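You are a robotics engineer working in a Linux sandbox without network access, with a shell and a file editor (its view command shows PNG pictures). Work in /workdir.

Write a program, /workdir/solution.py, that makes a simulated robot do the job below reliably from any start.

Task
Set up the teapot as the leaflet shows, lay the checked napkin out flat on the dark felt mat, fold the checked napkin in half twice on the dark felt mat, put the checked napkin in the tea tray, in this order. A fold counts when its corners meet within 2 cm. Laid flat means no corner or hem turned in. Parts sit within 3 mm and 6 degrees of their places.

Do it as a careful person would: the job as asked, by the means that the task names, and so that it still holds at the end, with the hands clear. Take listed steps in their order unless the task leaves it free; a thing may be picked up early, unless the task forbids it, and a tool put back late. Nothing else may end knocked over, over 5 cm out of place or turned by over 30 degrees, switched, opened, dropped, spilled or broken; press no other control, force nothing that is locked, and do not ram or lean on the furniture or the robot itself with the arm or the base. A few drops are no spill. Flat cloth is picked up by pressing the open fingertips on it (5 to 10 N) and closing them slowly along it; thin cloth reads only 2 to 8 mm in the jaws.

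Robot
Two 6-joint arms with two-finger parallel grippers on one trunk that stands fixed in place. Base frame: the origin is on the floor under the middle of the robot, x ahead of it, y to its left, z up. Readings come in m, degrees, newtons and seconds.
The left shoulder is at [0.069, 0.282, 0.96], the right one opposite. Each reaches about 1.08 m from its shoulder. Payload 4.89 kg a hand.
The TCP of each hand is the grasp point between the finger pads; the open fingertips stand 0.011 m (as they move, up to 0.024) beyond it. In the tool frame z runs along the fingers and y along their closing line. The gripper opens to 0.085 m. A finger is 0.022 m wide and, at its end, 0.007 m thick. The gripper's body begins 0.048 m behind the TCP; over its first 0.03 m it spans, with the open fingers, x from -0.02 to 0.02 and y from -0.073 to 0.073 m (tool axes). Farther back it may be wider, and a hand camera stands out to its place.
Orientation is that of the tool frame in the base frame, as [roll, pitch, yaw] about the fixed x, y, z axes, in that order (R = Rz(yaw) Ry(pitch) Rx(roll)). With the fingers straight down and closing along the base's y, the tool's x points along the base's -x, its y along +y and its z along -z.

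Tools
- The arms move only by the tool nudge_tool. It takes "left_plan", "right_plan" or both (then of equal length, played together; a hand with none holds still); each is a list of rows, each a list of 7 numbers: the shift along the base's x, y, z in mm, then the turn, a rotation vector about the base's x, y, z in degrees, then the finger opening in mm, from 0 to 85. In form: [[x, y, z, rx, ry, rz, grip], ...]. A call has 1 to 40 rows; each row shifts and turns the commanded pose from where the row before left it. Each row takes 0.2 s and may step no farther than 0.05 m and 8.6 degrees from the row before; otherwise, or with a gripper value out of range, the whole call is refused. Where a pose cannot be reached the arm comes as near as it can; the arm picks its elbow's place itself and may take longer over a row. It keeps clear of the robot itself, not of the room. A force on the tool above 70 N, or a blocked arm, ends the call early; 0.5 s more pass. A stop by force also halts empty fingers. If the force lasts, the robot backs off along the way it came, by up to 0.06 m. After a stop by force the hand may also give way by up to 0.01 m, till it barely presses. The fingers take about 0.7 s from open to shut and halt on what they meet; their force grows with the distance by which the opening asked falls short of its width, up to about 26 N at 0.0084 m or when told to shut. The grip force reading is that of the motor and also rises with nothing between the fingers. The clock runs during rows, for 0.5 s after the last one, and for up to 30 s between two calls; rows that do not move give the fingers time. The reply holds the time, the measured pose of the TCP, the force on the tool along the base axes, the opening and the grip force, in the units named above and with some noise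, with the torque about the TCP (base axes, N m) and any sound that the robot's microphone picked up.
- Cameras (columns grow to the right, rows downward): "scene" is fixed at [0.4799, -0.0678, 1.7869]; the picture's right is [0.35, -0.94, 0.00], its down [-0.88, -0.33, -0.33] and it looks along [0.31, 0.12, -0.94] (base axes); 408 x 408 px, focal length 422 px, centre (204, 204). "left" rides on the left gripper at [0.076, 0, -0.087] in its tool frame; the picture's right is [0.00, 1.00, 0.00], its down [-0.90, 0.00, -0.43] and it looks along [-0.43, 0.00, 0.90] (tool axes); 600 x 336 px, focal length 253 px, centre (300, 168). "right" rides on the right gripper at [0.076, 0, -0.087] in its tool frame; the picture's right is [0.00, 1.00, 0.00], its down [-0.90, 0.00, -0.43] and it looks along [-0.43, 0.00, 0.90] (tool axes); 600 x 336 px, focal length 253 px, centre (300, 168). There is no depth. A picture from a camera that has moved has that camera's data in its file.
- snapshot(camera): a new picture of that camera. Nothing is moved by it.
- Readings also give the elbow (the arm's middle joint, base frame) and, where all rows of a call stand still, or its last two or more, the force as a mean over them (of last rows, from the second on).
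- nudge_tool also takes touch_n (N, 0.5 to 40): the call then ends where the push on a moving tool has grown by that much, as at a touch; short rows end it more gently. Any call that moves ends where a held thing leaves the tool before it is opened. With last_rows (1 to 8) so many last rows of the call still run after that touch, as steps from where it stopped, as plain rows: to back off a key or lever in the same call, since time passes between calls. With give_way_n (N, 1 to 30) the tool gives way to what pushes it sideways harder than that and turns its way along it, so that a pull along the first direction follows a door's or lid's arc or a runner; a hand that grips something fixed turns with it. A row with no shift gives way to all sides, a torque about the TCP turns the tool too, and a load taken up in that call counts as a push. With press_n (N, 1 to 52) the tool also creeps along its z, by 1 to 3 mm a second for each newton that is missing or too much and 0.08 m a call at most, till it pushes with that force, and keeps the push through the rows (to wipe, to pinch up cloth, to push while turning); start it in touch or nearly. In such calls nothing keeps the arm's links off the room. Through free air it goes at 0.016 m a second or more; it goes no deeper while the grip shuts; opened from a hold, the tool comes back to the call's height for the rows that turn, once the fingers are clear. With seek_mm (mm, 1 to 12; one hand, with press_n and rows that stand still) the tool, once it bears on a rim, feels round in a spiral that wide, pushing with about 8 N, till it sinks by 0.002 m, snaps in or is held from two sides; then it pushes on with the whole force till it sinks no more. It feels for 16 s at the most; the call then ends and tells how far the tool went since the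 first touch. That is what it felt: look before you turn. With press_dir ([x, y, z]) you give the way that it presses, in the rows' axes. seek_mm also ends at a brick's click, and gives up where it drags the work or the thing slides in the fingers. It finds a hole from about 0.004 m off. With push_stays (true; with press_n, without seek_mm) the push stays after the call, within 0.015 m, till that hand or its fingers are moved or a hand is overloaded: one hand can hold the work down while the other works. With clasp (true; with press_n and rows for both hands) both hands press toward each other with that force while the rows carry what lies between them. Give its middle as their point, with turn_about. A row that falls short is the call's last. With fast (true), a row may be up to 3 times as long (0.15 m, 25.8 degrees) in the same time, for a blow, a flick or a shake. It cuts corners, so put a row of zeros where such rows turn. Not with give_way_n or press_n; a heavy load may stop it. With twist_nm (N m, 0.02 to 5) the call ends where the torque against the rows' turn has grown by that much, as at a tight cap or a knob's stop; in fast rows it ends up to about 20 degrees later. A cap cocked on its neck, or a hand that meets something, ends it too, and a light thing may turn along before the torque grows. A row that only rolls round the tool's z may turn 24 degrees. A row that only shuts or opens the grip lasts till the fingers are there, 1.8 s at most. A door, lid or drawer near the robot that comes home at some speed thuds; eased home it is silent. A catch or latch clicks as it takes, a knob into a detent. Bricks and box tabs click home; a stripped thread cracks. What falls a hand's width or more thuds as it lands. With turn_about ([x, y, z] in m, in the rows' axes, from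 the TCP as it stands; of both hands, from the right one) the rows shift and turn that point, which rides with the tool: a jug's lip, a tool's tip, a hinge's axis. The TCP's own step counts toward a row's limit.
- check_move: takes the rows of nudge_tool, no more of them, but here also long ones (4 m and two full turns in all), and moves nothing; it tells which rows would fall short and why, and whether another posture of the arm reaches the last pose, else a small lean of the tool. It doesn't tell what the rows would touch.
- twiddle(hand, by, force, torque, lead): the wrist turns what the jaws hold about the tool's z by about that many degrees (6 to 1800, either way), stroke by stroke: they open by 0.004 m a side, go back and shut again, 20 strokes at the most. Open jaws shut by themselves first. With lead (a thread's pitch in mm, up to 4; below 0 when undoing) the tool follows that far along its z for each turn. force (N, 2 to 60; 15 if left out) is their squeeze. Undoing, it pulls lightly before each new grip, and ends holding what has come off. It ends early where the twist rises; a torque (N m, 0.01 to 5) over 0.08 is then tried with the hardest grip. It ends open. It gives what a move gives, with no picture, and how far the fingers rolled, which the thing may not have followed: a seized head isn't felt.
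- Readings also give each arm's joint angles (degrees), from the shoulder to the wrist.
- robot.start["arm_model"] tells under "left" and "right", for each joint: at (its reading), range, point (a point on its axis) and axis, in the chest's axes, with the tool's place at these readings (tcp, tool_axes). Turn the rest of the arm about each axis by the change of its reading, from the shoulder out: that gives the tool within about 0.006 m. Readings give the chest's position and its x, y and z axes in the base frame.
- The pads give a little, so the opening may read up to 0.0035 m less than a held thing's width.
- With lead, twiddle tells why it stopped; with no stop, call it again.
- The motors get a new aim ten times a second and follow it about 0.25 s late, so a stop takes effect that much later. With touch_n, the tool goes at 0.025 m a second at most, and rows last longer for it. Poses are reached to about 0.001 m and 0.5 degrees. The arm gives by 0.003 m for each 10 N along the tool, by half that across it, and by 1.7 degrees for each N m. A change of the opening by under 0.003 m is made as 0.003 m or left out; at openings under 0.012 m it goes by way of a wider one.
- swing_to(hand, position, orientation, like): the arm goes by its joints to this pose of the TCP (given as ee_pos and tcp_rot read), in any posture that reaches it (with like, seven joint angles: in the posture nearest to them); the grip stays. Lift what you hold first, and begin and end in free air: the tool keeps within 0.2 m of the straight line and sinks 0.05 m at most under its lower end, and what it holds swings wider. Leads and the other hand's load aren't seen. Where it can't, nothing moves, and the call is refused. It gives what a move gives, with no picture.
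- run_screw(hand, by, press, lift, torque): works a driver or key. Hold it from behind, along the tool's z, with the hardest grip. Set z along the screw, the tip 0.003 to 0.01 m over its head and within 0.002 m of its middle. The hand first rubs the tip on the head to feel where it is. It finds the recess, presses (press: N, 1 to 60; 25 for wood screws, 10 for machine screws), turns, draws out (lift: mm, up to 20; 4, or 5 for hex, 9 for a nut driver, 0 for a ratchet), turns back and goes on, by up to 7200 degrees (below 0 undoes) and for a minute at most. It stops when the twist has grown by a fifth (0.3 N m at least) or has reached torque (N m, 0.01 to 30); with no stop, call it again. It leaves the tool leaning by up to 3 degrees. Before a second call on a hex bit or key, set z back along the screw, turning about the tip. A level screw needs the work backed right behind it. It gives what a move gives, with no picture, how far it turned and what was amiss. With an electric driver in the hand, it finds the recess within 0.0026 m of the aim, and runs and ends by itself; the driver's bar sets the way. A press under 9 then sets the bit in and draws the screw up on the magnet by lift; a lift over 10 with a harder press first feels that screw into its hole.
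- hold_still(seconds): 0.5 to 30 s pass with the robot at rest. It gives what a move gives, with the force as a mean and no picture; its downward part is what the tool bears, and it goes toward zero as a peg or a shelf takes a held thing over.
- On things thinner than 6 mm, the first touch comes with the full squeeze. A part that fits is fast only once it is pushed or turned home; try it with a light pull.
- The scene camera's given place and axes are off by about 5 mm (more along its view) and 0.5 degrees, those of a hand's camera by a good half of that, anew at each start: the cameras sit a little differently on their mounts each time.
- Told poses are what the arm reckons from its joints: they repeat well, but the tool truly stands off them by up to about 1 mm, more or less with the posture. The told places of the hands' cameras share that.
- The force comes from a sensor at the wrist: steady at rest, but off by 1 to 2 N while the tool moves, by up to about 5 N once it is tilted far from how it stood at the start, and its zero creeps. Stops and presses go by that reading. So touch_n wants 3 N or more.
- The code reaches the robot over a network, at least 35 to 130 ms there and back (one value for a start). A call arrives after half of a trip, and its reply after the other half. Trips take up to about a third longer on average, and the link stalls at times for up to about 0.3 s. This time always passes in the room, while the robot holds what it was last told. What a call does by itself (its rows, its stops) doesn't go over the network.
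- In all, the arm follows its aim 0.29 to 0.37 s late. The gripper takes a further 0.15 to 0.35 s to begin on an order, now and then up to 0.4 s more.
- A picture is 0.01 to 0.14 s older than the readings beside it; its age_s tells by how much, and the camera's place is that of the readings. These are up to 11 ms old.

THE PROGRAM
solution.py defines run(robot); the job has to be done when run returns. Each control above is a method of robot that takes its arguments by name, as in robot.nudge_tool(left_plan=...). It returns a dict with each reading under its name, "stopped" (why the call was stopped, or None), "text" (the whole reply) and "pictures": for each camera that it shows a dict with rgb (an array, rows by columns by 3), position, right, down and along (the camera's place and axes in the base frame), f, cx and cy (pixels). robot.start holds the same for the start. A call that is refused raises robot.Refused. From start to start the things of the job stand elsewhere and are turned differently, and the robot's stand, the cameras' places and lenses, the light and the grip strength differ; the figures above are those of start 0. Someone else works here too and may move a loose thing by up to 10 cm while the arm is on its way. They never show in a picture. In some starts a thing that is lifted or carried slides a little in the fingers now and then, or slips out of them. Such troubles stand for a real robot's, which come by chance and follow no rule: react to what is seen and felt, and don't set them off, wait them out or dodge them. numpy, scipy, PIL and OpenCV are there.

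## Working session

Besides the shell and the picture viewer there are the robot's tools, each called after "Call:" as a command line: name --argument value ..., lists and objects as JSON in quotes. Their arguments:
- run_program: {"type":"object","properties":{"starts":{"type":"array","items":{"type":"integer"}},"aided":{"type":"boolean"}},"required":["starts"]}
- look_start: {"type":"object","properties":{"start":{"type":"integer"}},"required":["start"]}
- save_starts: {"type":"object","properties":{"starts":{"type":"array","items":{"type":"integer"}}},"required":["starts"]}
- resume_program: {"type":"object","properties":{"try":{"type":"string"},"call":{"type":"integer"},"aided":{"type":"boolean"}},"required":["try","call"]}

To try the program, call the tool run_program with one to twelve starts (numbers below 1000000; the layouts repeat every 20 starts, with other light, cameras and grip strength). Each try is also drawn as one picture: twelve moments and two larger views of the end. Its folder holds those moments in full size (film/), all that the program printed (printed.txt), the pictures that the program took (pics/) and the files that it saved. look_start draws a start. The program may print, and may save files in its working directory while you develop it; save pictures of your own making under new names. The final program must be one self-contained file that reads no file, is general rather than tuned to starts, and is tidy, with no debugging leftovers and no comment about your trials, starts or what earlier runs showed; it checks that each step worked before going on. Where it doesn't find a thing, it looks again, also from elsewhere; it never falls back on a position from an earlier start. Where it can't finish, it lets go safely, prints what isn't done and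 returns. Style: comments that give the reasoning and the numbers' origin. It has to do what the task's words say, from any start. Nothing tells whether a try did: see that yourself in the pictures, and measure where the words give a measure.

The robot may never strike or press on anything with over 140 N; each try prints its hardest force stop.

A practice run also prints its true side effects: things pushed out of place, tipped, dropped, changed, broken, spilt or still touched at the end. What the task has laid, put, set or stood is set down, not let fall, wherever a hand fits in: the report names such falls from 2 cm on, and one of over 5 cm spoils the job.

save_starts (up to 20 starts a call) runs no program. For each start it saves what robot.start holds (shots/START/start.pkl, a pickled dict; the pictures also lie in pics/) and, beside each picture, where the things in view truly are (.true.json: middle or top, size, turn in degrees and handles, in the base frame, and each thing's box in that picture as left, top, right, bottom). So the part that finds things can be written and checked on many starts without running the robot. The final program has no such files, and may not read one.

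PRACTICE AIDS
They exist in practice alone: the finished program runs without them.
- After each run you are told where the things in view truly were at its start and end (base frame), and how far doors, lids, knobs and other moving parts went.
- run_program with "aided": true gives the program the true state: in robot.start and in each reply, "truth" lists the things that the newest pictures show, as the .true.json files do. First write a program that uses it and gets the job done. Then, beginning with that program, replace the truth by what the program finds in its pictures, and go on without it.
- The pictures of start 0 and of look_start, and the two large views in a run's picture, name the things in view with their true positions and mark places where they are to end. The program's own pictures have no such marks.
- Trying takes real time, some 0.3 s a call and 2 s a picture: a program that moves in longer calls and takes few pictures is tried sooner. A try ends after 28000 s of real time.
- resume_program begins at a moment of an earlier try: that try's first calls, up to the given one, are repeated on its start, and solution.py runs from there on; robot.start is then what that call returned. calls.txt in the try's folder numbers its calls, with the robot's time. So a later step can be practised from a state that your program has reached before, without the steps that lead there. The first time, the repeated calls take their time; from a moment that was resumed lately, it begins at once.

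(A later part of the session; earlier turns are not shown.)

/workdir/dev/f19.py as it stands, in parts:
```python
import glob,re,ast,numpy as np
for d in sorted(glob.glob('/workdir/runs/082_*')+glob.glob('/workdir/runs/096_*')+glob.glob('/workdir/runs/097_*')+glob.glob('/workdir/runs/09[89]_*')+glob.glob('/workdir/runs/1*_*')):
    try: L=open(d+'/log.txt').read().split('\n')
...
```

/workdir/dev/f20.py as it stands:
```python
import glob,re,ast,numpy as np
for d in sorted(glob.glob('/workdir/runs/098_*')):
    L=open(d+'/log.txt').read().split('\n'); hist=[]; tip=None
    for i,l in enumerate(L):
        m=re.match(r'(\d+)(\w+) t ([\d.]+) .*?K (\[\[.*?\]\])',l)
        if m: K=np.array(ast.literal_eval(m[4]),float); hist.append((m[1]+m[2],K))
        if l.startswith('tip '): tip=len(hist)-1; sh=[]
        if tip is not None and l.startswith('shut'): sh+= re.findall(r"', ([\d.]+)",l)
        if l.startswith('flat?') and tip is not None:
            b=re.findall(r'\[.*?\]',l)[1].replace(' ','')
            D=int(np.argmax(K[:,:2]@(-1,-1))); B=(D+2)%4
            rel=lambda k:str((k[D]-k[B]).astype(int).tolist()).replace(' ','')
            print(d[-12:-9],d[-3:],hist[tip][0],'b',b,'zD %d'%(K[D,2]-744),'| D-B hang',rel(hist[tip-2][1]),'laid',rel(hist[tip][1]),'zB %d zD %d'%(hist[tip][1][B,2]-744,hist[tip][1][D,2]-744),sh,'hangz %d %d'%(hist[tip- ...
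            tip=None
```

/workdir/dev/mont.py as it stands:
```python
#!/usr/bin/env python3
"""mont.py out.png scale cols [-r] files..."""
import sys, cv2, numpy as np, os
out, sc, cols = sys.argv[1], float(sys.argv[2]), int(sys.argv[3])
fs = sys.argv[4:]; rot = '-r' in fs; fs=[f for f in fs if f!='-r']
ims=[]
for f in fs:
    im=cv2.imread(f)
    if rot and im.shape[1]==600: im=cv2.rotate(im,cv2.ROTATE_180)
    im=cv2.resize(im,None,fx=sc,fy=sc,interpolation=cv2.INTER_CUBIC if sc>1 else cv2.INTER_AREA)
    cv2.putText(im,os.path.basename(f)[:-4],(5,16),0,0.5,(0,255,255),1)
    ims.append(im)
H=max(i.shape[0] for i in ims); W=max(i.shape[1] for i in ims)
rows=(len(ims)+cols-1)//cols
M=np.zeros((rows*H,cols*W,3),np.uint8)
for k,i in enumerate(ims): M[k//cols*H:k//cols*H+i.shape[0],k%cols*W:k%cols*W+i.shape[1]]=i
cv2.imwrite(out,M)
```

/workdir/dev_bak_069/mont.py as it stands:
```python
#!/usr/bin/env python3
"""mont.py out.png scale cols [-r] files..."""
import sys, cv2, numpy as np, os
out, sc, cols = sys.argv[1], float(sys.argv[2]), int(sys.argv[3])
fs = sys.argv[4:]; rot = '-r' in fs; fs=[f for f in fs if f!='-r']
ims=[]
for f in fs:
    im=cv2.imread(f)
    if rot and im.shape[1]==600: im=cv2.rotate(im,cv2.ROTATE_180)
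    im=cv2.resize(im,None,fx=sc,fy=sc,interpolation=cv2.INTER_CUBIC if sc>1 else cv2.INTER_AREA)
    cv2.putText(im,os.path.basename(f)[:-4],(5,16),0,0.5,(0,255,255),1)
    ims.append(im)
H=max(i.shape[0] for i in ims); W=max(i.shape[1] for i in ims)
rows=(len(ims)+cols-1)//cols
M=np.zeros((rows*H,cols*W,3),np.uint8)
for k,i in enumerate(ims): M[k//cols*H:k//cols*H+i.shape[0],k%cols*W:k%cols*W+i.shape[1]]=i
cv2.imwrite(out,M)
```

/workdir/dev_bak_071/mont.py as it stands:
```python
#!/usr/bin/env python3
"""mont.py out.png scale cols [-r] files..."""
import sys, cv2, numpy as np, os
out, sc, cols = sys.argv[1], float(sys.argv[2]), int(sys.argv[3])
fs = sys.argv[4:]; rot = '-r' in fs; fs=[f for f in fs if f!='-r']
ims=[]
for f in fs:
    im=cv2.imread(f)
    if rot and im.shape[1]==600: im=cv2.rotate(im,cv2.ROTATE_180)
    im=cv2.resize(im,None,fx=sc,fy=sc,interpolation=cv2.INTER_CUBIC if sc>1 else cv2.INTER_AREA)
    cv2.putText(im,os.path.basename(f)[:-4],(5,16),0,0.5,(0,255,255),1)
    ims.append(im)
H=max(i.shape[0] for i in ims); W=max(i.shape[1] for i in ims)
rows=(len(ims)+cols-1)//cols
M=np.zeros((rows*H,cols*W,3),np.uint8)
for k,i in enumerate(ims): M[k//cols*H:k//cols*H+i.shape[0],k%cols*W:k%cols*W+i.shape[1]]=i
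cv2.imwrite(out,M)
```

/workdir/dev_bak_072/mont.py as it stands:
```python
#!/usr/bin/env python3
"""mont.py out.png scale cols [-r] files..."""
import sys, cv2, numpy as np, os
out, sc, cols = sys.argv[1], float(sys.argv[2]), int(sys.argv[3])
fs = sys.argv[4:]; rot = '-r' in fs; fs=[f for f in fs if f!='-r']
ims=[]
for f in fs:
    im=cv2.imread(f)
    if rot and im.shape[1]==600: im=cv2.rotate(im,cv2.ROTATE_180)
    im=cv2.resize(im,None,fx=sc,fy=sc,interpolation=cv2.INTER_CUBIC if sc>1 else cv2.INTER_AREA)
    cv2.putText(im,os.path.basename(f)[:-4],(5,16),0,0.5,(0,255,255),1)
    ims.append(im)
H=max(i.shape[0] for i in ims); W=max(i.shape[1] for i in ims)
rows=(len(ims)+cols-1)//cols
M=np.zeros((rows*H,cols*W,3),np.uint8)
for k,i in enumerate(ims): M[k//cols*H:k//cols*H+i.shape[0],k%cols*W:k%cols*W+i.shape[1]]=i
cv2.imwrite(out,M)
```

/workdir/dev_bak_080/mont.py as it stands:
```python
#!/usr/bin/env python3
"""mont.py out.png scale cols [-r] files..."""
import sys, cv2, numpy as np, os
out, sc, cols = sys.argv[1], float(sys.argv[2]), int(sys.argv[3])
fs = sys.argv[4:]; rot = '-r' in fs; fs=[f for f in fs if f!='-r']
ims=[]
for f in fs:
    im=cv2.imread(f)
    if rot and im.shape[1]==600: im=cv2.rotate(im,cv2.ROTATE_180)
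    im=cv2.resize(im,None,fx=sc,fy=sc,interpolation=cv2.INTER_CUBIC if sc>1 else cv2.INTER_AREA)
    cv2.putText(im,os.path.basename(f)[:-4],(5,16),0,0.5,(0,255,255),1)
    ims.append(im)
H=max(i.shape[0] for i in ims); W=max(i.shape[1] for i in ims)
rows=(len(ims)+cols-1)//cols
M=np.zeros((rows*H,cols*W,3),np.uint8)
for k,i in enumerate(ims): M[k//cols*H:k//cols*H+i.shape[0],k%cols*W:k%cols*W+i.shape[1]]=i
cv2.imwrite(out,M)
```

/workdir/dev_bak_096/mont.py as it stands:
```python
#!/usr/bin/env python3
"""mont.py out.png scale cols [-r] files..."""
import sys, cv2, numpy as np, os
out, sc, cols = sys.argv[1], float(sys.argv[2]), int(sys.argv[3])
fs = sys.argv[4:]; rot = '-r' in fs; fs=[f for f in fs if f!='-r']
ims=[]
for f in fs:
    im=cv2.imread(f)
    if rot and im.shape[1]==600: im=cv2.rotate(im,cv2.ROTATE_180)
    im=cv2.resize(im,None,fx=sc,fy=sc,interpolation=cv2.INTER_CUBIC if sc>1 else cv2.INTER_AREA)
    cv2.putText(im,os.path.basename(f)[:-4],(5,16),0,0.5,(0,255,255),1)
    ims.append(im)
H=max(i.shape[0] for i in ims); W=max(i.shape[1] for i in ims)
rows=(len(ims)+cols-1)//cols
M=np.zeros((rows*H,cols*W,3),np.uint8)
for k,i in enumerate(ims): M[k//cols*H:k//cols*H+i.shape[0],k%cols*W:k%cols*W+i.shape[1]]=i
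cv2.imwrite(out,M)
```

```bash
cd /workdir/dev; python brief.py 098 220 223 224 227 231 233 234 235 236 237 238; python f19.py | grep "^098"; sed -i "s#glob.glob('/workdir/runs/082_\*')+glob.glob('/workdir/runs/096_\*')+glob.glob('/workdir/runs/097_\*')#glob.glob('/workdir/runs/098_*')#" f20.py; python f20.py;  grep -H "^bare" /workdir/runs/098_*/log.txt | sed 's#/workdir/runs/098_start##; s#/log.txt:bare##' | tr '\n' ';'
```

```text
220 : <TEA DONE 449.6> sl2.0 kite0.333 sr2.0 tip0.226 sl0.0 sl2.0 [12]0.792/25OUTb[1,11,0,0] [12]0.792/25OUTb[1,11,0,0] [13]0.948/9b[0,10,0,0] [13]0.948/9b[0,10,0,0] [14]0.957/8b[0,10,1,0] [15]0.959/8b[0,5,0,0] sl2.0+r2.0 F[17]140x277=>8(z5) sr2.0+l0.8 <AGAIN: the two layers could not be pi> sl2.0 <lost None [0.0, 40.300000000000004]> <AGAIN: the napkin slipped> <STUCK TimeUp()>
223 : <TEA DONE 336.0> sl2.4 kite0.32 sr2.1 tip0.241 sl2.1 [11]0.811/27OUTb[1,1,0,0] [11]0.811/27OUTb[1,1,0,0] [12]0.946/10b[0,0,1,0] [12]0.946/10b[0,0,1,0] [13]0.971/12b[0,0,0,0] [14]0.97/11b[0,0,2,0] sl2.4+r2.1 F[16]142x280=>7(z9) sr2.1+l3.6 F[24]142x146=>15(z9) sh5,4c0.315 F[25]140x144=>14(z6) sh0,3c0.329 sr3.3 sh2,2c0.344 F[29]142x144=>17(z12) sh3,1c0.342 <ALL DONE 773.2>
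224 : <TEA DONE 317.2> sl2.7 kite0.333 sr3.1 tip0.226 sl5.9 sl6.2 sl2.3 [13]0.688/35b[0,13,0,0] [13]0.688/35b[0,13,0,0] [14]0.94/8b[0,10,4,0] [14]0.94/8b[0,10,4,0] [15]0.952/5b[0,11,4,0] [15]0.952/5b[0,11,4,0] [16]0.952/6OUTb[0,12,4,0] [16]0.952/6OUTb[0,12,4,0] [17]0.952/5b[0,11,3,0] [17]0.952/5b[0,11,3,0] [18]0.953/5OUTb[0,11,3,0] [18]0.953/5OUTb[0,11,3,0] [19]0.954/5b[0,11,4,0] [19]0.954/5b[0,11,4,0] [20]0.951/5OUTb[0,11,3,0] [20]0.951/5OUTb[0,11,3,0] <AGAIN: it does not come out flat> sl2.3 kite0.351 sr1.6 tip0.238 sl2.0 [32]0.894/16OUTb[0,11,0,0] [32]0.894/16OUTb[0,11,0,0] [33]0.957/8b[0,11,1,0] [34]0.965/6b[0,4,0,0] <STUCK TimeUp()>
227 : <TEA DONE 353.9> sl2.0 kite0.31 sr2.0 tip0.206 sl1.6 [11]0.854/27OUTb[1,10,0,0] [11]0.854/27OUTb[1,10,0,0] [12]0.96/10b[0,11,0,0] [13]0.959/6b[0,3,0,0] sl2.0+r2.4 F[15]142x281=>11(z9) sr2.0+l1.6 <AGAIN: the two layers could not be pi> sl1.2 sl2.0 kite0.307 sr0.0 sr2.0 tip0.225 sl2.0 [34]0.804/30b[0,1,0,0] [34]0.804/30b[0,1,0,0] [35]0.965/9b[0,0,0,0] <STUCK TimeUp()>
231 : <TEA DONE 341.4> sl2.9 kite0.339 sr2.0 tip0.244 sl2.0 [11]0.692/12b[4,1,0,0] [11]0.692/12b[4,1,0,0] [12]0.821/15b[1,3,31,0] [12]0.821/15b[1,3,31,0] <AGAIN: it does not come out flat> sl0.0 sl2.0 kite0.318 sr0.0 sr1.7 tip0.219 sl2.3 <AGAIN: it does not come out flat> sl11.6 kite0.322 sr1.2 sr2.0 tip0.213 sl2.3 [38]0.722/15b[0,3,0,0] [38]0.722/15b[0,3,0,0] [39]0.833/11b[0,4,2,0] [39]0.833/11b[0,4,2,0] <STUCK TimeUp()>
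233 : <TEA DONE 462.6> sl3.1 kite0.312 sr1.7 tip0.229 sl2.0 [11]0.794/27OUTb[3,10,0,0] [11]0.794/27OUTb[3,10,0,0] [12]0.961/6b[0,11,0,0] [13]0.971/6b[0,4,0,0] sl2.0+r2.5 F[15]140x280=>4(z0) sr1.7+l2.0 <AGAIN: the two layers could not be pi> sl0.0 sl1.7 kite0.283 sr8.4 <lost stopped in row 11 (right hand): the held thing left the> <AGAIN: the napkin slipped> <STUCK TimeUp()>
234 : <TEA DONE 301.4> sl2.0 kite0.343 sr2.0 tip0.241 sl2.0 [11]0.757/26b[4,0,0,0] [11]0.757/26b[4,0,0,0] [12]0.965/6b[3,0,1,0] [13]0.966/5b[2,0,0,0] sl2.0+r2.0 F[16]141x282=>4(z3) sr1.5+l3.5 sr2.4 F[25]151x152=>52(z14) sh12,13c0.338 F[26]146x150=>52(z6) sh2,9c0.348 sr1.5 F[28]146x149=>53(z8) sh7,9c0.355 F[29]150x150=>54(z4) sh2,4c0.342 sr2.0 F[31]147x151=>56(z7) sh4,10c0.35 <AGAIN: the folded napkin could not be> sl2.0 kite0.291 sr2.0 tip0.235 sl1.5 sl2.0 [43]0.749/32b[0,22,0,0] [43]0.749/32b[0,22,0,0] <STUCK TimeUp()>
235 : <TEA DONE 344.9> sl2.4 kite0.326 sr2.1 tip0.241 sl1.5 sl2.1 [12]0.832/28b[1,2,0,0] [12]0.832/28b[1,2,0,0] [13]0.974/5b[3,1,0,0] [14]0.976/5b[2,1,2,0] sl2.1+r2.1 F[16]140x285=>8(z5) sr1.5+l1.5 <AGAIN: the two layers could not be pi> sl0.9 sl1.5 sl2.1 kite0.326 sr0.0 sr2.1 tip0.216 sl2.1 [35]0.716/37OUTb[1,3,0,0] [35]0.716/37OUTb[1,3,0,0] [36]0.866/35b[2,0,0,6] [36]0.866/35b[2,0,0,6] <STUCK TimeUp()>
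236 : <TEA DONE 365.1> sl1.6 kite0.338 <AGAIN: a corner could not be pinched > sl2.4 kite0.293 sr4.0 tip0.176 <AGAIN: it did not open into a triangl> sl7.2 kite0.321 sr2.4 tip0.191 sl1.6 [21]0.615/28b[4,2,14,0] [21]0.615/28b[4,2,14,0] [22]0.772/15b[1,1,8,0] [22]0.772/15b[1,1,8,0] <AGAIN: it does not come out flat> sl0.0 sl2.0 kite0.32 sr1.6 tip0.234 sl2.4 <AGAIN: it does not come out flat> <STUCK TimeUp()>
237 : <TEA DONE 352.4> sl2.4 kite0.333 <AGAIN: a corner could not be pinched > sl4.3 kite0.321 <AGAIN: a corner could not be pinched > sl1.6 kite0.361 sr1.9 tip0.234 sl1.6 [17]0.823/38b[0,3,9,0] [17]0.823/38b[0,3,9,0] [18]0.967/5b[0,1,0,0] [19]0.967/5b[0,2,0,0] sl1.9+r1.9 F[22]142x282=>5(z5) sr1.6+l2.4 sr7.6 F[31]144x144=>11(z9) sh6,4c0.328 F[32]141x145=>13(z6) sh2,5c0.333 sr2.9 sh3,4c0.347 F[36]141x142=>10(z12) sh3,3c0.345 <ALL DONE 920.6>
238 : <TEA DONE 305.7> sl2.4 kite0.335 sr2.0 tip0.246 sl2.0 [11]0.825/10OUTb[0,13,4,0] [11]0.825/10OUTb[0,13,4,0] [12]0.955/7b[0,11,1,0] [12]0.955/7b[0,11,1,0] [13]0.96/10b[0,10,1,0] [14]0.966/10b[0,5,0,0] sl2.0+r2.0 F[16]140x280=>8(z12) <AGAIN: the top layer does not slide> sl0.8 sl2.0 kite0.3 sr1.5 sr3.2 tip0.245 sl2.0 <AGAIN: it does not come out flat> sl2.0 kite0.326 sr1.5 <STUCK TimeUp()>
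098 220 sr2.0+l0.8 -> the two layers 
098 223 sr2.1+l3.6 dr[1.5,2.1] box142x146 top[-5,10] in1[-2,15] in0[2,10] D15 sh5,4 -> ALL DONE 773.2 17
098 227 sr2.0+l1.6 -> the two layers 
098 233 sr1.7+l2.0 -> the two layers 
098 234 sr1.5+l3.5 sr2.4 dr[3.3,2.4] box151x152 top[35,5] in1[51,-6] in0[45,9] D52 sh12,13 -> the folded nap 56
098 235 sr1.5+l1.5 -> the two layers 
098 237 sr1.6+l2.4 sr7.6 dr[2.4,2.4] box144x144 top[4,1] in1[9,6] in0[7,7] D11 sh6,4 -> ALL DONE 920.6 10
098 238 -> the top layer  
098 220 07look b [1,11,0,0] zD 11 | D-B hang [-23,6,-2] laid [-19,8,-2] zB 1 zD -1 ['0.0', '2.0'] hangz 47 45
098 223 07look b [1,1,0,0] zD 3 | D-B hang [-47,-4,-5] laid [2,2,-7] zB 7 zD 0 ['2.1'] hangz 48 43
098 224 07look b [0,13,0,0] zD 11 | D-B hang [-38,-1,-8] laid [-21,-4,-13] zB 12 zD -1 ['5.9', '6.2', '2.3'] hangz 57 49
098 224 28look b [0,11,0,0] zD 11 | D-B hang [-25,16,9] laid [-7,13,-12] zB 11 zD -1 ['2.0'] hangz 37 46
098 227 07look b [1,10,0,0] zD 11 | D-B hang [-38,-1,-6] laid [-15,-2,-15] zB 14 zD -1 ['1.6'] hangz 49 43
098 227 30look b [0,1,0,0] zD 0 | D-B hang [-6,1,-6] laid [2,1,-6] zB 8 zD 2 ['2.0'] hangz 39 33
098 231 07look b [4,1,0,0] zD 1 | D-B hang [-15,1,12] laid [-6,0,-10] zB 10 zD 0 ['2.0'] hangz 35 47
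098 231 34look b [0,3,0,0] zD 0 | D-B hang [1,33,-12] laid [0,28,0] zB 0 zD 0 ['2.3'] hangz 57 45
098 233 07look b [3,10,0,0] zD 12 | D-B hang [-24,-1,27] laid [-58,2,0] zB 0 zD 0 ['2.0'] hangz 39 66
098 234 07look b [4,0,0,0] zD 4 | D-B hang [-33,-20,22] laid [-20,-19,-3] zB 3 zD 0 ['2.0'] hangz 31 53
098 234 38look b [0,22,0,0] zD 15 | D-B hang [-32,2,37] laid [-65,-14,-8] zB 8 zD 0 ['1.5', '2.0'] hangz 39 76
098 235 07look b [1,2,0,0] zD 4 | D-B hang [-32,-6,-9] laid [14,-8,-12] zB 12 zD 0 ['1.5', '2.1'] hangz 53 44
098 235 31look b [1,3,0,0] zD 0 | D-B hang [-3,0,-3] laid [-7,-4,-4] zB 4 zD 0 ['2.1'] hangz 47 44
098 236 17look b [4,2,14,0] zD 5 | D-B hang [-40,-50,-7] laid [0,-60,-3] zB 3 zD 0 ['1.6'] hangz 77 70
098 237 13look b [0,3,9,0] zD 2 | D-B hang [-9,-14,-3] laid [6,-16,-4] zB 4 zD 0 ['1.6'] hangz 26 23
098 238 07look b [0,13,4,0] zD 11 | D-B hang [-31,4,3] laid [-23,6,-19] zB 18 zD -1 ['2.0'] hangz 40 43
220 0.12;220 3.178;220 5.591;223 -1.282;223 3.341;223 5.488;227 -0.328;227 3.875;227 6.072;233 -0.409;233 4.033;233 5.653;234 0.348;234 4.304;234 8.325;235 -0.154;235 5.327;237 1.232;237 4.372;237 7.647;238 -1.111;238 1.726;238 3.023;238 3.289;
```

```bash
cd /workdir/dev; grep -n "teapot" /workdir/runs/098_start221/log.txt | cut -c1-170 | head -30; F=""; for s in 220 223 227 233 234 235 237; do F="$F $(ls /workdir/runs/098_start$s/*f2.png | head -1)"; done; python mont.py /workdir/v/a.png 1 4 $F; echo $F | sed 's#/workdir/runs/098_start##g'
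```

```text
35:measure teapot [0.9059 0.0451 0.7427] 111.385 0.413 0.888
36:measure teapot [0.9081 0.0447 0.7432] 111.5 1.418 0.928
37:take teapot left -23.897 5 5.9 None
38:refit teapot [-0.1706  0.0785  0.7476] [-1.4908  0.37    0.4188] 0.925
39:measure teapot [ 0.8239 -0.0112  0.7424] 156.073 1.056 0.955
40:take teapot right 13.071 0 6.7 None
41:refit teapot [0.2631 0.278  0.5053] [-0.6856 -0.405  -1.1689] 0.908
42:measure teapot [ 0.8251 -0.0024  0.7423] 158.65 0.641 0.924
43:take teapot right 13.723 0 6.4 None
44:refit teapot [ 0.6452 -1.1013  0.8236] [-1.8405 -0.8111 -0.3177] 0.948
45:measure teapot None 0.55
46:measure teapot None 0.55
47:measure teapot None 0.55
48:measure teapot None 0.55
49:measure teapot None 0.55
50:measure teapot None 0.55
51:measure teapot None 0.55
52:measure teapot None 0.55
53:Not done: set up the teapot; lay the napkin flat, fold it twice and put it in the tray (the teapot is not to be found)
66:<run_path>.Stuck: the teapot is not to be found
220/22f2.png 223/21f2.png 227/20f2.png 233/20f2.png 234/21f2.png 235/20f2.png 237/27f2.png
```

View /workdir/v/a.png

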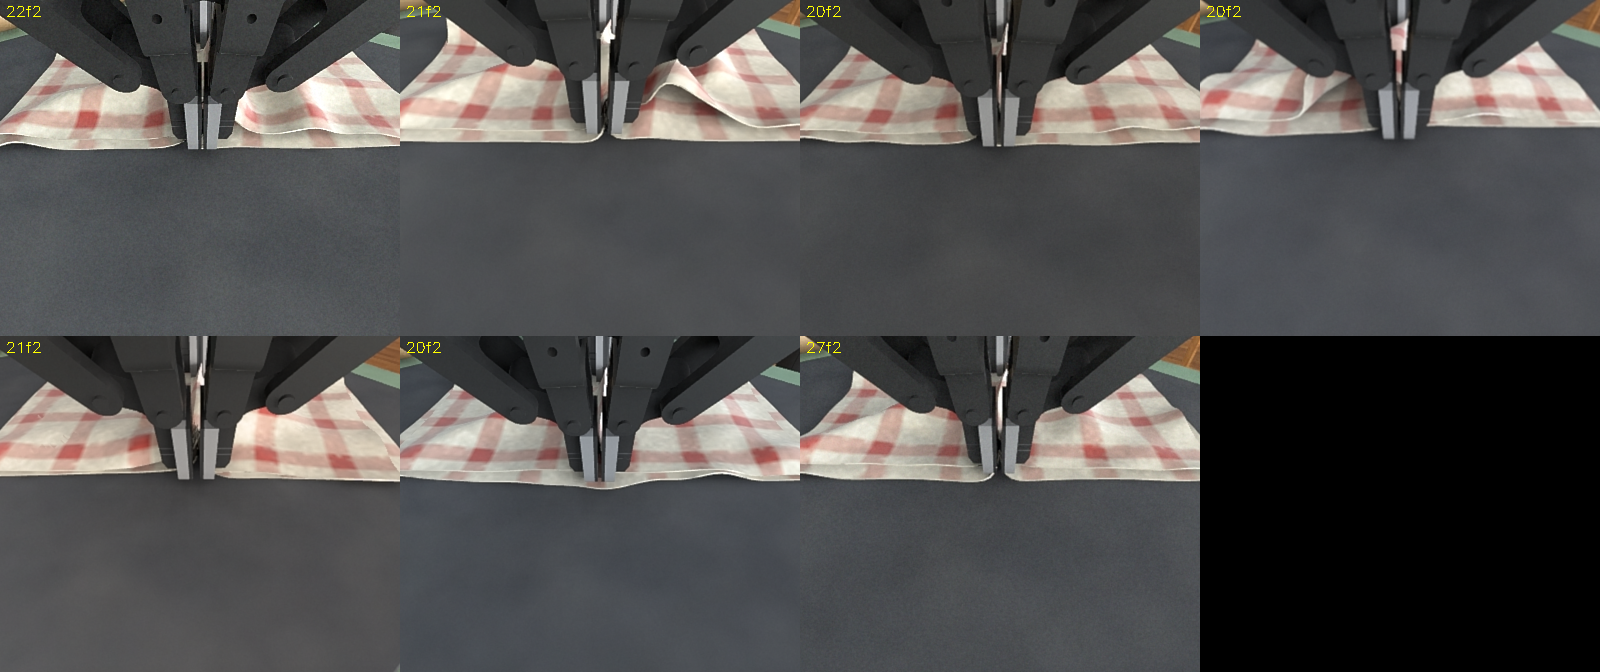

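```bash
cd /workdir/dev; diff -r ../dev_bak_096 . | grep -v '^Only\|^Binary' | head -400
```

```text
diff -r ../dev_bak_096/e8.py ./e8.py
3c3
< LIMIT = 1250
---
> LIMIT = 930
diff -r ../dev_bak_096/f17.py ./f17.py
3c3
< for d in sorted(glob.glob('/workdir/runs/082_*')+glob.glob('/workdir/runs/096_*')):
---
> for d in sorted(glob.glob('/workdir/runs/097_*')):
diff -r ../dev_bak_096/p4_tea.py ./p4_tea.py
11c11,12
<     seat; turns: the turns against the warmer that are right, if it is not round.
---
>     seat; turns: the turns against the warmer that are right, if it is not round; drift: how much
>     farther from the robot it ends, once let go, than it hung.
14c15
<     def __init__(self, on, seat, entry, width, tips, lean, turns=None):
---
>     def __init__(self, on, seat, entry, width, tips, lean, turns=None, drift=0.0):
16c17
<         self.tips, self.lean, self.turns = tips * MM, lean, turns
---
>         self.tips, self.lean, self.turns, self.drift = tips * MM, lean, turns, drift * MM
22,24c23,25
<          POT: Step(WARMER, seat=49.5, entry=0.5, width=6.5, tips=70.5, lean=15, turns=(-90,)),
<          INFUSER: Step(POT, seat=25.5, entry=50.5, width=55, tips=49.5, lean=25),
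<          LID: Step(INFUSER, seat=53, entry=7, width=17, tips=16.5, lean=25)}
---
>          POT: Step(WARMER, seat=49.5, entry=0.5, width=6.5, tips=70.5, lean=15, turns=(-90,), drift=-0.7),
>          INFUSER: Step(POT, seat=25.5, entry=50.5, width=55, tips=49.5, lean=25, drift=0.5),
>          LID: Step(INFUSER, seat=53, entry=7, width=17, tips=16.5, lean=25, drift=0.8)}
252,255c253,256
<     def in_hand(self, view, thing, held):
<         """The part's pose in the tool frame; it shifts as the jaws close, and may slide or swing later.
<         The jaws hide so much of the cross that it looks the same swung by 20 degrees. The pot
<         hangs by one side of its rim, so it can also sag sideways."""
---
>     def in_hand(self, view, thing, held, search):
>         """The part's pose in the tool frame; it shifts as the jaws close, and may slide or swing later,
>         which only a `search` finds. The jaws hide so much of the cross that it looks the same
>         swung by 20 degrees. The pot hangs by one side of its rim, so it can also sag sideways."""
259,260c260,262
<         pose = self.table.refit(thing, view, [view.gripper @ grip @ Pose(shift, turned((sag, swing, 0))) @ grip.inverse() @ held
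<                                               for sag in sags for swing in swings for shift in shifts_within(9, 0, 9, step=1.5)])
---
>         poses = [view.gripper @ grip @ Pose(shift, turned((sag, swing, 0))) @ grip.inverse() @ held
>                  for sag in sags for swing in swings for shift in shifts_within(9, 0, 9, step=1.5)]
>         pose = self.table.refit(thing, view, poses if search else poses[:1])
298c300
<         held = self.in_hand(hand.view(), thing, grasp.tool.inverse())
---
>         held = self.in_hand(hand.view(), thing, grasp.tool.inverse(), thing is not CROSS or not self.on_warmer(thing))
330c332
<         for aside in (0, 0), (0, 0), (1.2, 0), (-1.2, 0), (0, 1.2), (0, -1.2), None:
---
>         for tries, aside in enumerate([(0, 0), (0, 0), (1.2, 0), (-1.2, 0), (0, 1.2), (0, -1.2), None]):
332c334,335
<             held = self.in_hand(view, thing, held)
---
>             # The shiny cross hardly stands out over the warmer, so there it is searched for only if it has missed.
>             held = self.in_hand(view, thing, held, thing is not CROSS or tries == 1)
335,336c338
<             if thing is POT:  # let go, it ends 0.7 mm nearer to the robot than it hung
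<                 seat = seat.moved(0.7 * MM * unit(at(seat.p - hand.base, 0)))
---
>             seat = seat.moved(-step.drift * unit(at(seat.p - hand.base, 0)))
diff -r ../dev_bak_096/p5_sheet.py ./p5_sheet.py
109,110c109,111
<         """Whether an open napkin shows all four tips. Blur and curl take up to 8 mm off one."""
<         return max(map(self.bluntness, self.square())) < 8.5 * MM
---
>         """Whether an open napkin shows all four tips. Blur and curl take up to 8 mm off one; seen
>         from the robot's side, a far tip that stands up seems 2 mm longer than a near one."""
>         return all(self.bluntness(corner) < most * MM for corner, most in zip(self.square(), (8.5, 8.5, 6.5, 6.5)))
177a179,185
> 
>     def set_back(self, hem, margin):
>         """How far the top layer ends short of the outline near this frame, whose x points inward."""
>         x, y, _ = hem.into(self.outline).T
>         edge = np.median(x[(np.abs(x) < 0.05) & (np.abs(y) < 0.03)])
>         found = self.stripes(hem.out((edge, -0.048, 0)), hem.yaw)[0][0]
>         return (found - margin + 8 * MM) % PITCH - 8 * MM
diff -r ../dev_bak_096/p6_napkin.py ./p6_napkin.py
12a13
> TIP_BITES = (50, 58 * MM, 8), (50, 52 * MM, 9), (50, 44 * MM, 9), (46, 36 * MM, 10)  # clear of a curled tip underneath
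130c131
<     def pinch(self, poses, span, press=7.0, still=None):
---
>     def pinch(self, poses, span, press=7.0, still=None, shifts=None):
134a136
>         Before that, `shifts` moves a hand along the ridge that it has raised.
146a149,150
>         if shifts:
>             self.rig.nudge({hand: [[*shift / MM / 2, 0, 0, 0, 17]] * 2 for hand, shift in shifts.items()})
149c153
<     def unpinch(self, hands, span):
---
>     def unpinch(self, hand, span):
151,155c155,158
<         self.rig.nudge({hand: [[0] * 7] * 5 + [[0] * 6 + [width] for width in (*range(13, span, 4), span, span)]
<                         for hand in hands}, press_n=4, press_dir=[0, 0, -1])
<         for hand in hands:
<             hand.grip = span
<         self.rig.go({hand: [backed(hand.pose, 0.06)] for hand in hands}, speed=0.1)
---
>         self.rig.nudge({hand: [[0] * 7] * 5 + [[0] * 6 + [width] for width in (*range(13, span, 4), span, span)]},
>                        press_n=4, press_dir=[0, 0, -1])
>         hand.grip = span
>         hand.go(backed(hand.pose, 0.06), speed=0.1)
250,260c253,259
<     def diagonal(self, hand, sheet, corner, *insets):
<         """Where the shut fingertips go to bear on an open napkin's diagonal, so far from the tip."""
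<         tip = sheet.tip(corner)
<         inward = unit(sheet.middle - tip)
<         if tip[0] > sheet.middle[0]:  # leaning fingers bear on their near edge
<             tip = tip + 9 * MM * unit(at(tip - hand.base, 0))
<         return [tip + inset * inward for inset in insets]
< 
<     def sweep(self, sheet, corners):
<         """Each hand brushes outward over its corner, 4 mm above the felt, and then presses on the
<         tip. That lays back a tip that is turned in or stands up."""
---
>     def sweep(self, sheet, corners, way):
>         """Each hand brushes outward over its near (-1) or far (1) corner, 4 mm above the felt, and
>         then presses on it. That lays back a tip that is turned in or stands up.
> 
>         Tips crease about 14 mm in. Upright fingertips iron that out by covering it; the far ones
>         lean and bear on their near edge alone, so they press on the tip itself.
>         """
263c262,267
<             paths[hand] = [pose.raised(4 * MM) for pose in self.along(hand, self.diagonal(hand, sheet, corner, 0.038, 0.003))]
---
>             tip = sheet.tip(corner)
>             inward = unit(sheet.middle - tip)
>             if way > 0:
>                 tip = tip + 9 * MM * unit(at(tip - hand.base, 0))
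>             line = tip + 38 * MM * inward, tip + (3 if way > 0 else 12) * MM * inward
>             paths[hand] = [pose.raised(4 * MM) for pose in self.along(hand, line)]
267c271
<         self.press(paths, 6)
---
>         self.press(paths, 9)
294,295c298,299
<                 for pair in corners[:2], corners[2:]:
<                     self.sweep(sheet, pair)
---
>                 self.sweep(sheet, corners[:2], -1)
>                 self.sweep(sheet, corners[2:], 1)
391c395
<         self.take_corner(left, tip, BITES[1:] * 2, ends[1] - tip.p)
---
>         self.take_corner(left, tip, TIP_BITES, ends[1] - tip.p)
492,494d495
<     def halved(self, middle):
<         return self.folded(middle, 0.36, NAPKIN / 2, NAPKIN, 9 * MM)
< 
516c517,520
<         return self.halved(middle)
---
>         sheet = self.folded(middle, 0.36, NAPKIN / 2, NAPKIN, 9 * MM)
>         if not all(sheet.extreme(sheet.outline @ toward(self.slant + turn)).score for turn in (45, -45)):
>             raise Setback("a corner has turned in")
>         return sheet
535c539
<         """Fingertips on top move only the top layer; it lags them by 1 to 4 mm."""
---
>         """Fingertips on top move only the top layer; it lags them by about 5 mm."""
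544a549,563
>     def bare_hem(self, sheet):
>         """Draws the top layer back until 4.5 mm of the lower hem show, which its stripes tell.
>         Returns the middles of the fold and of that hem."""
>         for _ in range(4):
>             frame, half = sheet.box()
>             across = frame.R[:, 0] * np.sign(frame.R[:, 0] @ toward(self.slant))
>             fold, hem = frame.p - half[0] * across, frame.p + half[0] * across
>             bare = sheet.set_back(upright(hem, heading(-across)), self.margins[1])
>             note("bare", bare / MM)
>             if bare > 4.5 * MM:
>                 return fold, hem
>             self.slide_top(fold + 0.035 * across, heading(across), 70, bare - 11.5 * MM)
>             sheet = self.see(sheet.middle, 0.36)
>         raise Setback("the top layer does not slide")
> 
546,551c565,569
<         """The top layer is first drawn back a little, so that the left fingertips bear on both hems.
<         At the right hand the lower layer follows by the first fold."""
<         frame, half = sheet.box()
<         across = frame.R[:, 0] * np.sign(frame.R[:, 0] @ toward(self.slant))
<         fold, hem = frame.p - half[0] * across, frame.p + half[0] * across
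<         self.slide_top(fold + 0.035 * across, heading(across), 70, -9 * MM)
---
>         """The left fingertips bear on the lower hem, and the top layer rides along. At the right
>         hand the lower layer follows by the first fold."""
>         left, right = self.hands
>         fold, hem = self.bare_hem(sheet)
>         across = unit(hem - fold)
553,568c571,587
<         bites = {self.right: (fold + 5 * MM * np.cross(UP, across), heading(across), 48, 10, 5.5 * MM),
<                  self.left: (hem, heading(-across), 48, 17, 1.5 * MM)}
<         hands = list(bites)
<         # Both hems read over 2.2 mm; a ridge that reads under 1.8 mm lies at the pads' very end.
<         for again, least in enumerate([(1.8, 2.2), (1.8, 2.2), (1.4, 1.9)]):
<             if again:
<                 self.unpinch(hands, 48)
<             self.pinch({hand: self.on_edge(hand, *bites[hand]) for hand in hands}, 48, press=5)
<             snap("f2", "left", "right")
<             hands = [hand for hand, width in zip(bites, least) if hand.opening < width]
<             if not hands:
<                 # The nearer to the robot's middle line, the better both hands reach.
<                 middle = self.mat.p - (0, 0.045 + 0.3 * self.mat.p[1], 0)
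<                 self.drape(middle, 0)
<                 return self.quartered(middle)
<         raise Setback("the two layers could not be pinched up together")
---
>         bite = fold + 5 * MM * np.cross(UP, across), heading(across), 48, 10, 4.5 * MM
>         # The lower hem rises at the very border of the left pads, so they move out over it before they shut.
>         self.pinch({right: self.on_edge(right, *bite), left: self.on_edge(left, hem, heading(-across), 48, 17, 2 * MM)}, 48,
>                    shifts={left: 5 * MM * across})
>         snap("f2", "left", "right")
>         # Both hems read over 2.2 mm. A miss there shifts the layers, so only the fold is tried again:
>         # a ridge that reads under 1.8 mm lies at the pads' very end.
>         for _ in range(2):
>             if left.opening > 2.2 and right.opening < 1.8:
>                 self.unpinch(right, 48)
>                 self.pinch({right: self.on_edge(right, *bite)}, 48)
>         if left.opening < 2.2 or right.opening < 1.4:
>             raise Setback("the two layers could not be pinched up together")
>         # The nearer to the robot's middle line, the better both hands reach.
>         middle = self.mat.p - (0, 0.045 + 0.3 * self.mat.p[1], 0)
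>         self.drape(middle, 0)
>         return self.quartered(middle)
592c611
<         return self.shut(hand) and 1.8 < hand.opening < 8  # less is the top layer alone, more is a jam
---
>         return self.shut(hand) and 2.6 < hand.opening < 8  # less is the outer layer alone, more is a jam
601c620
<         hand, depth, stroked = self.right, 15 * MM, False
---
>         hand, depth, stroked, thin = self.right, 15 * MM, False, 0
604c623,625
<             if aside > MEET + 4 * MM:  # drawing it along takes out 4 mm of that at the most
---
>             # Drawing it along takes out 4 mm at the most. An outer layer that keeps coming up alone
>             # is slack at the fold, so it falls short underneath, where no camera sees it.
>             if aside > MEET + 4 * MM or thin == 2:
617a639
>                 thin += self.holds(hand)
```

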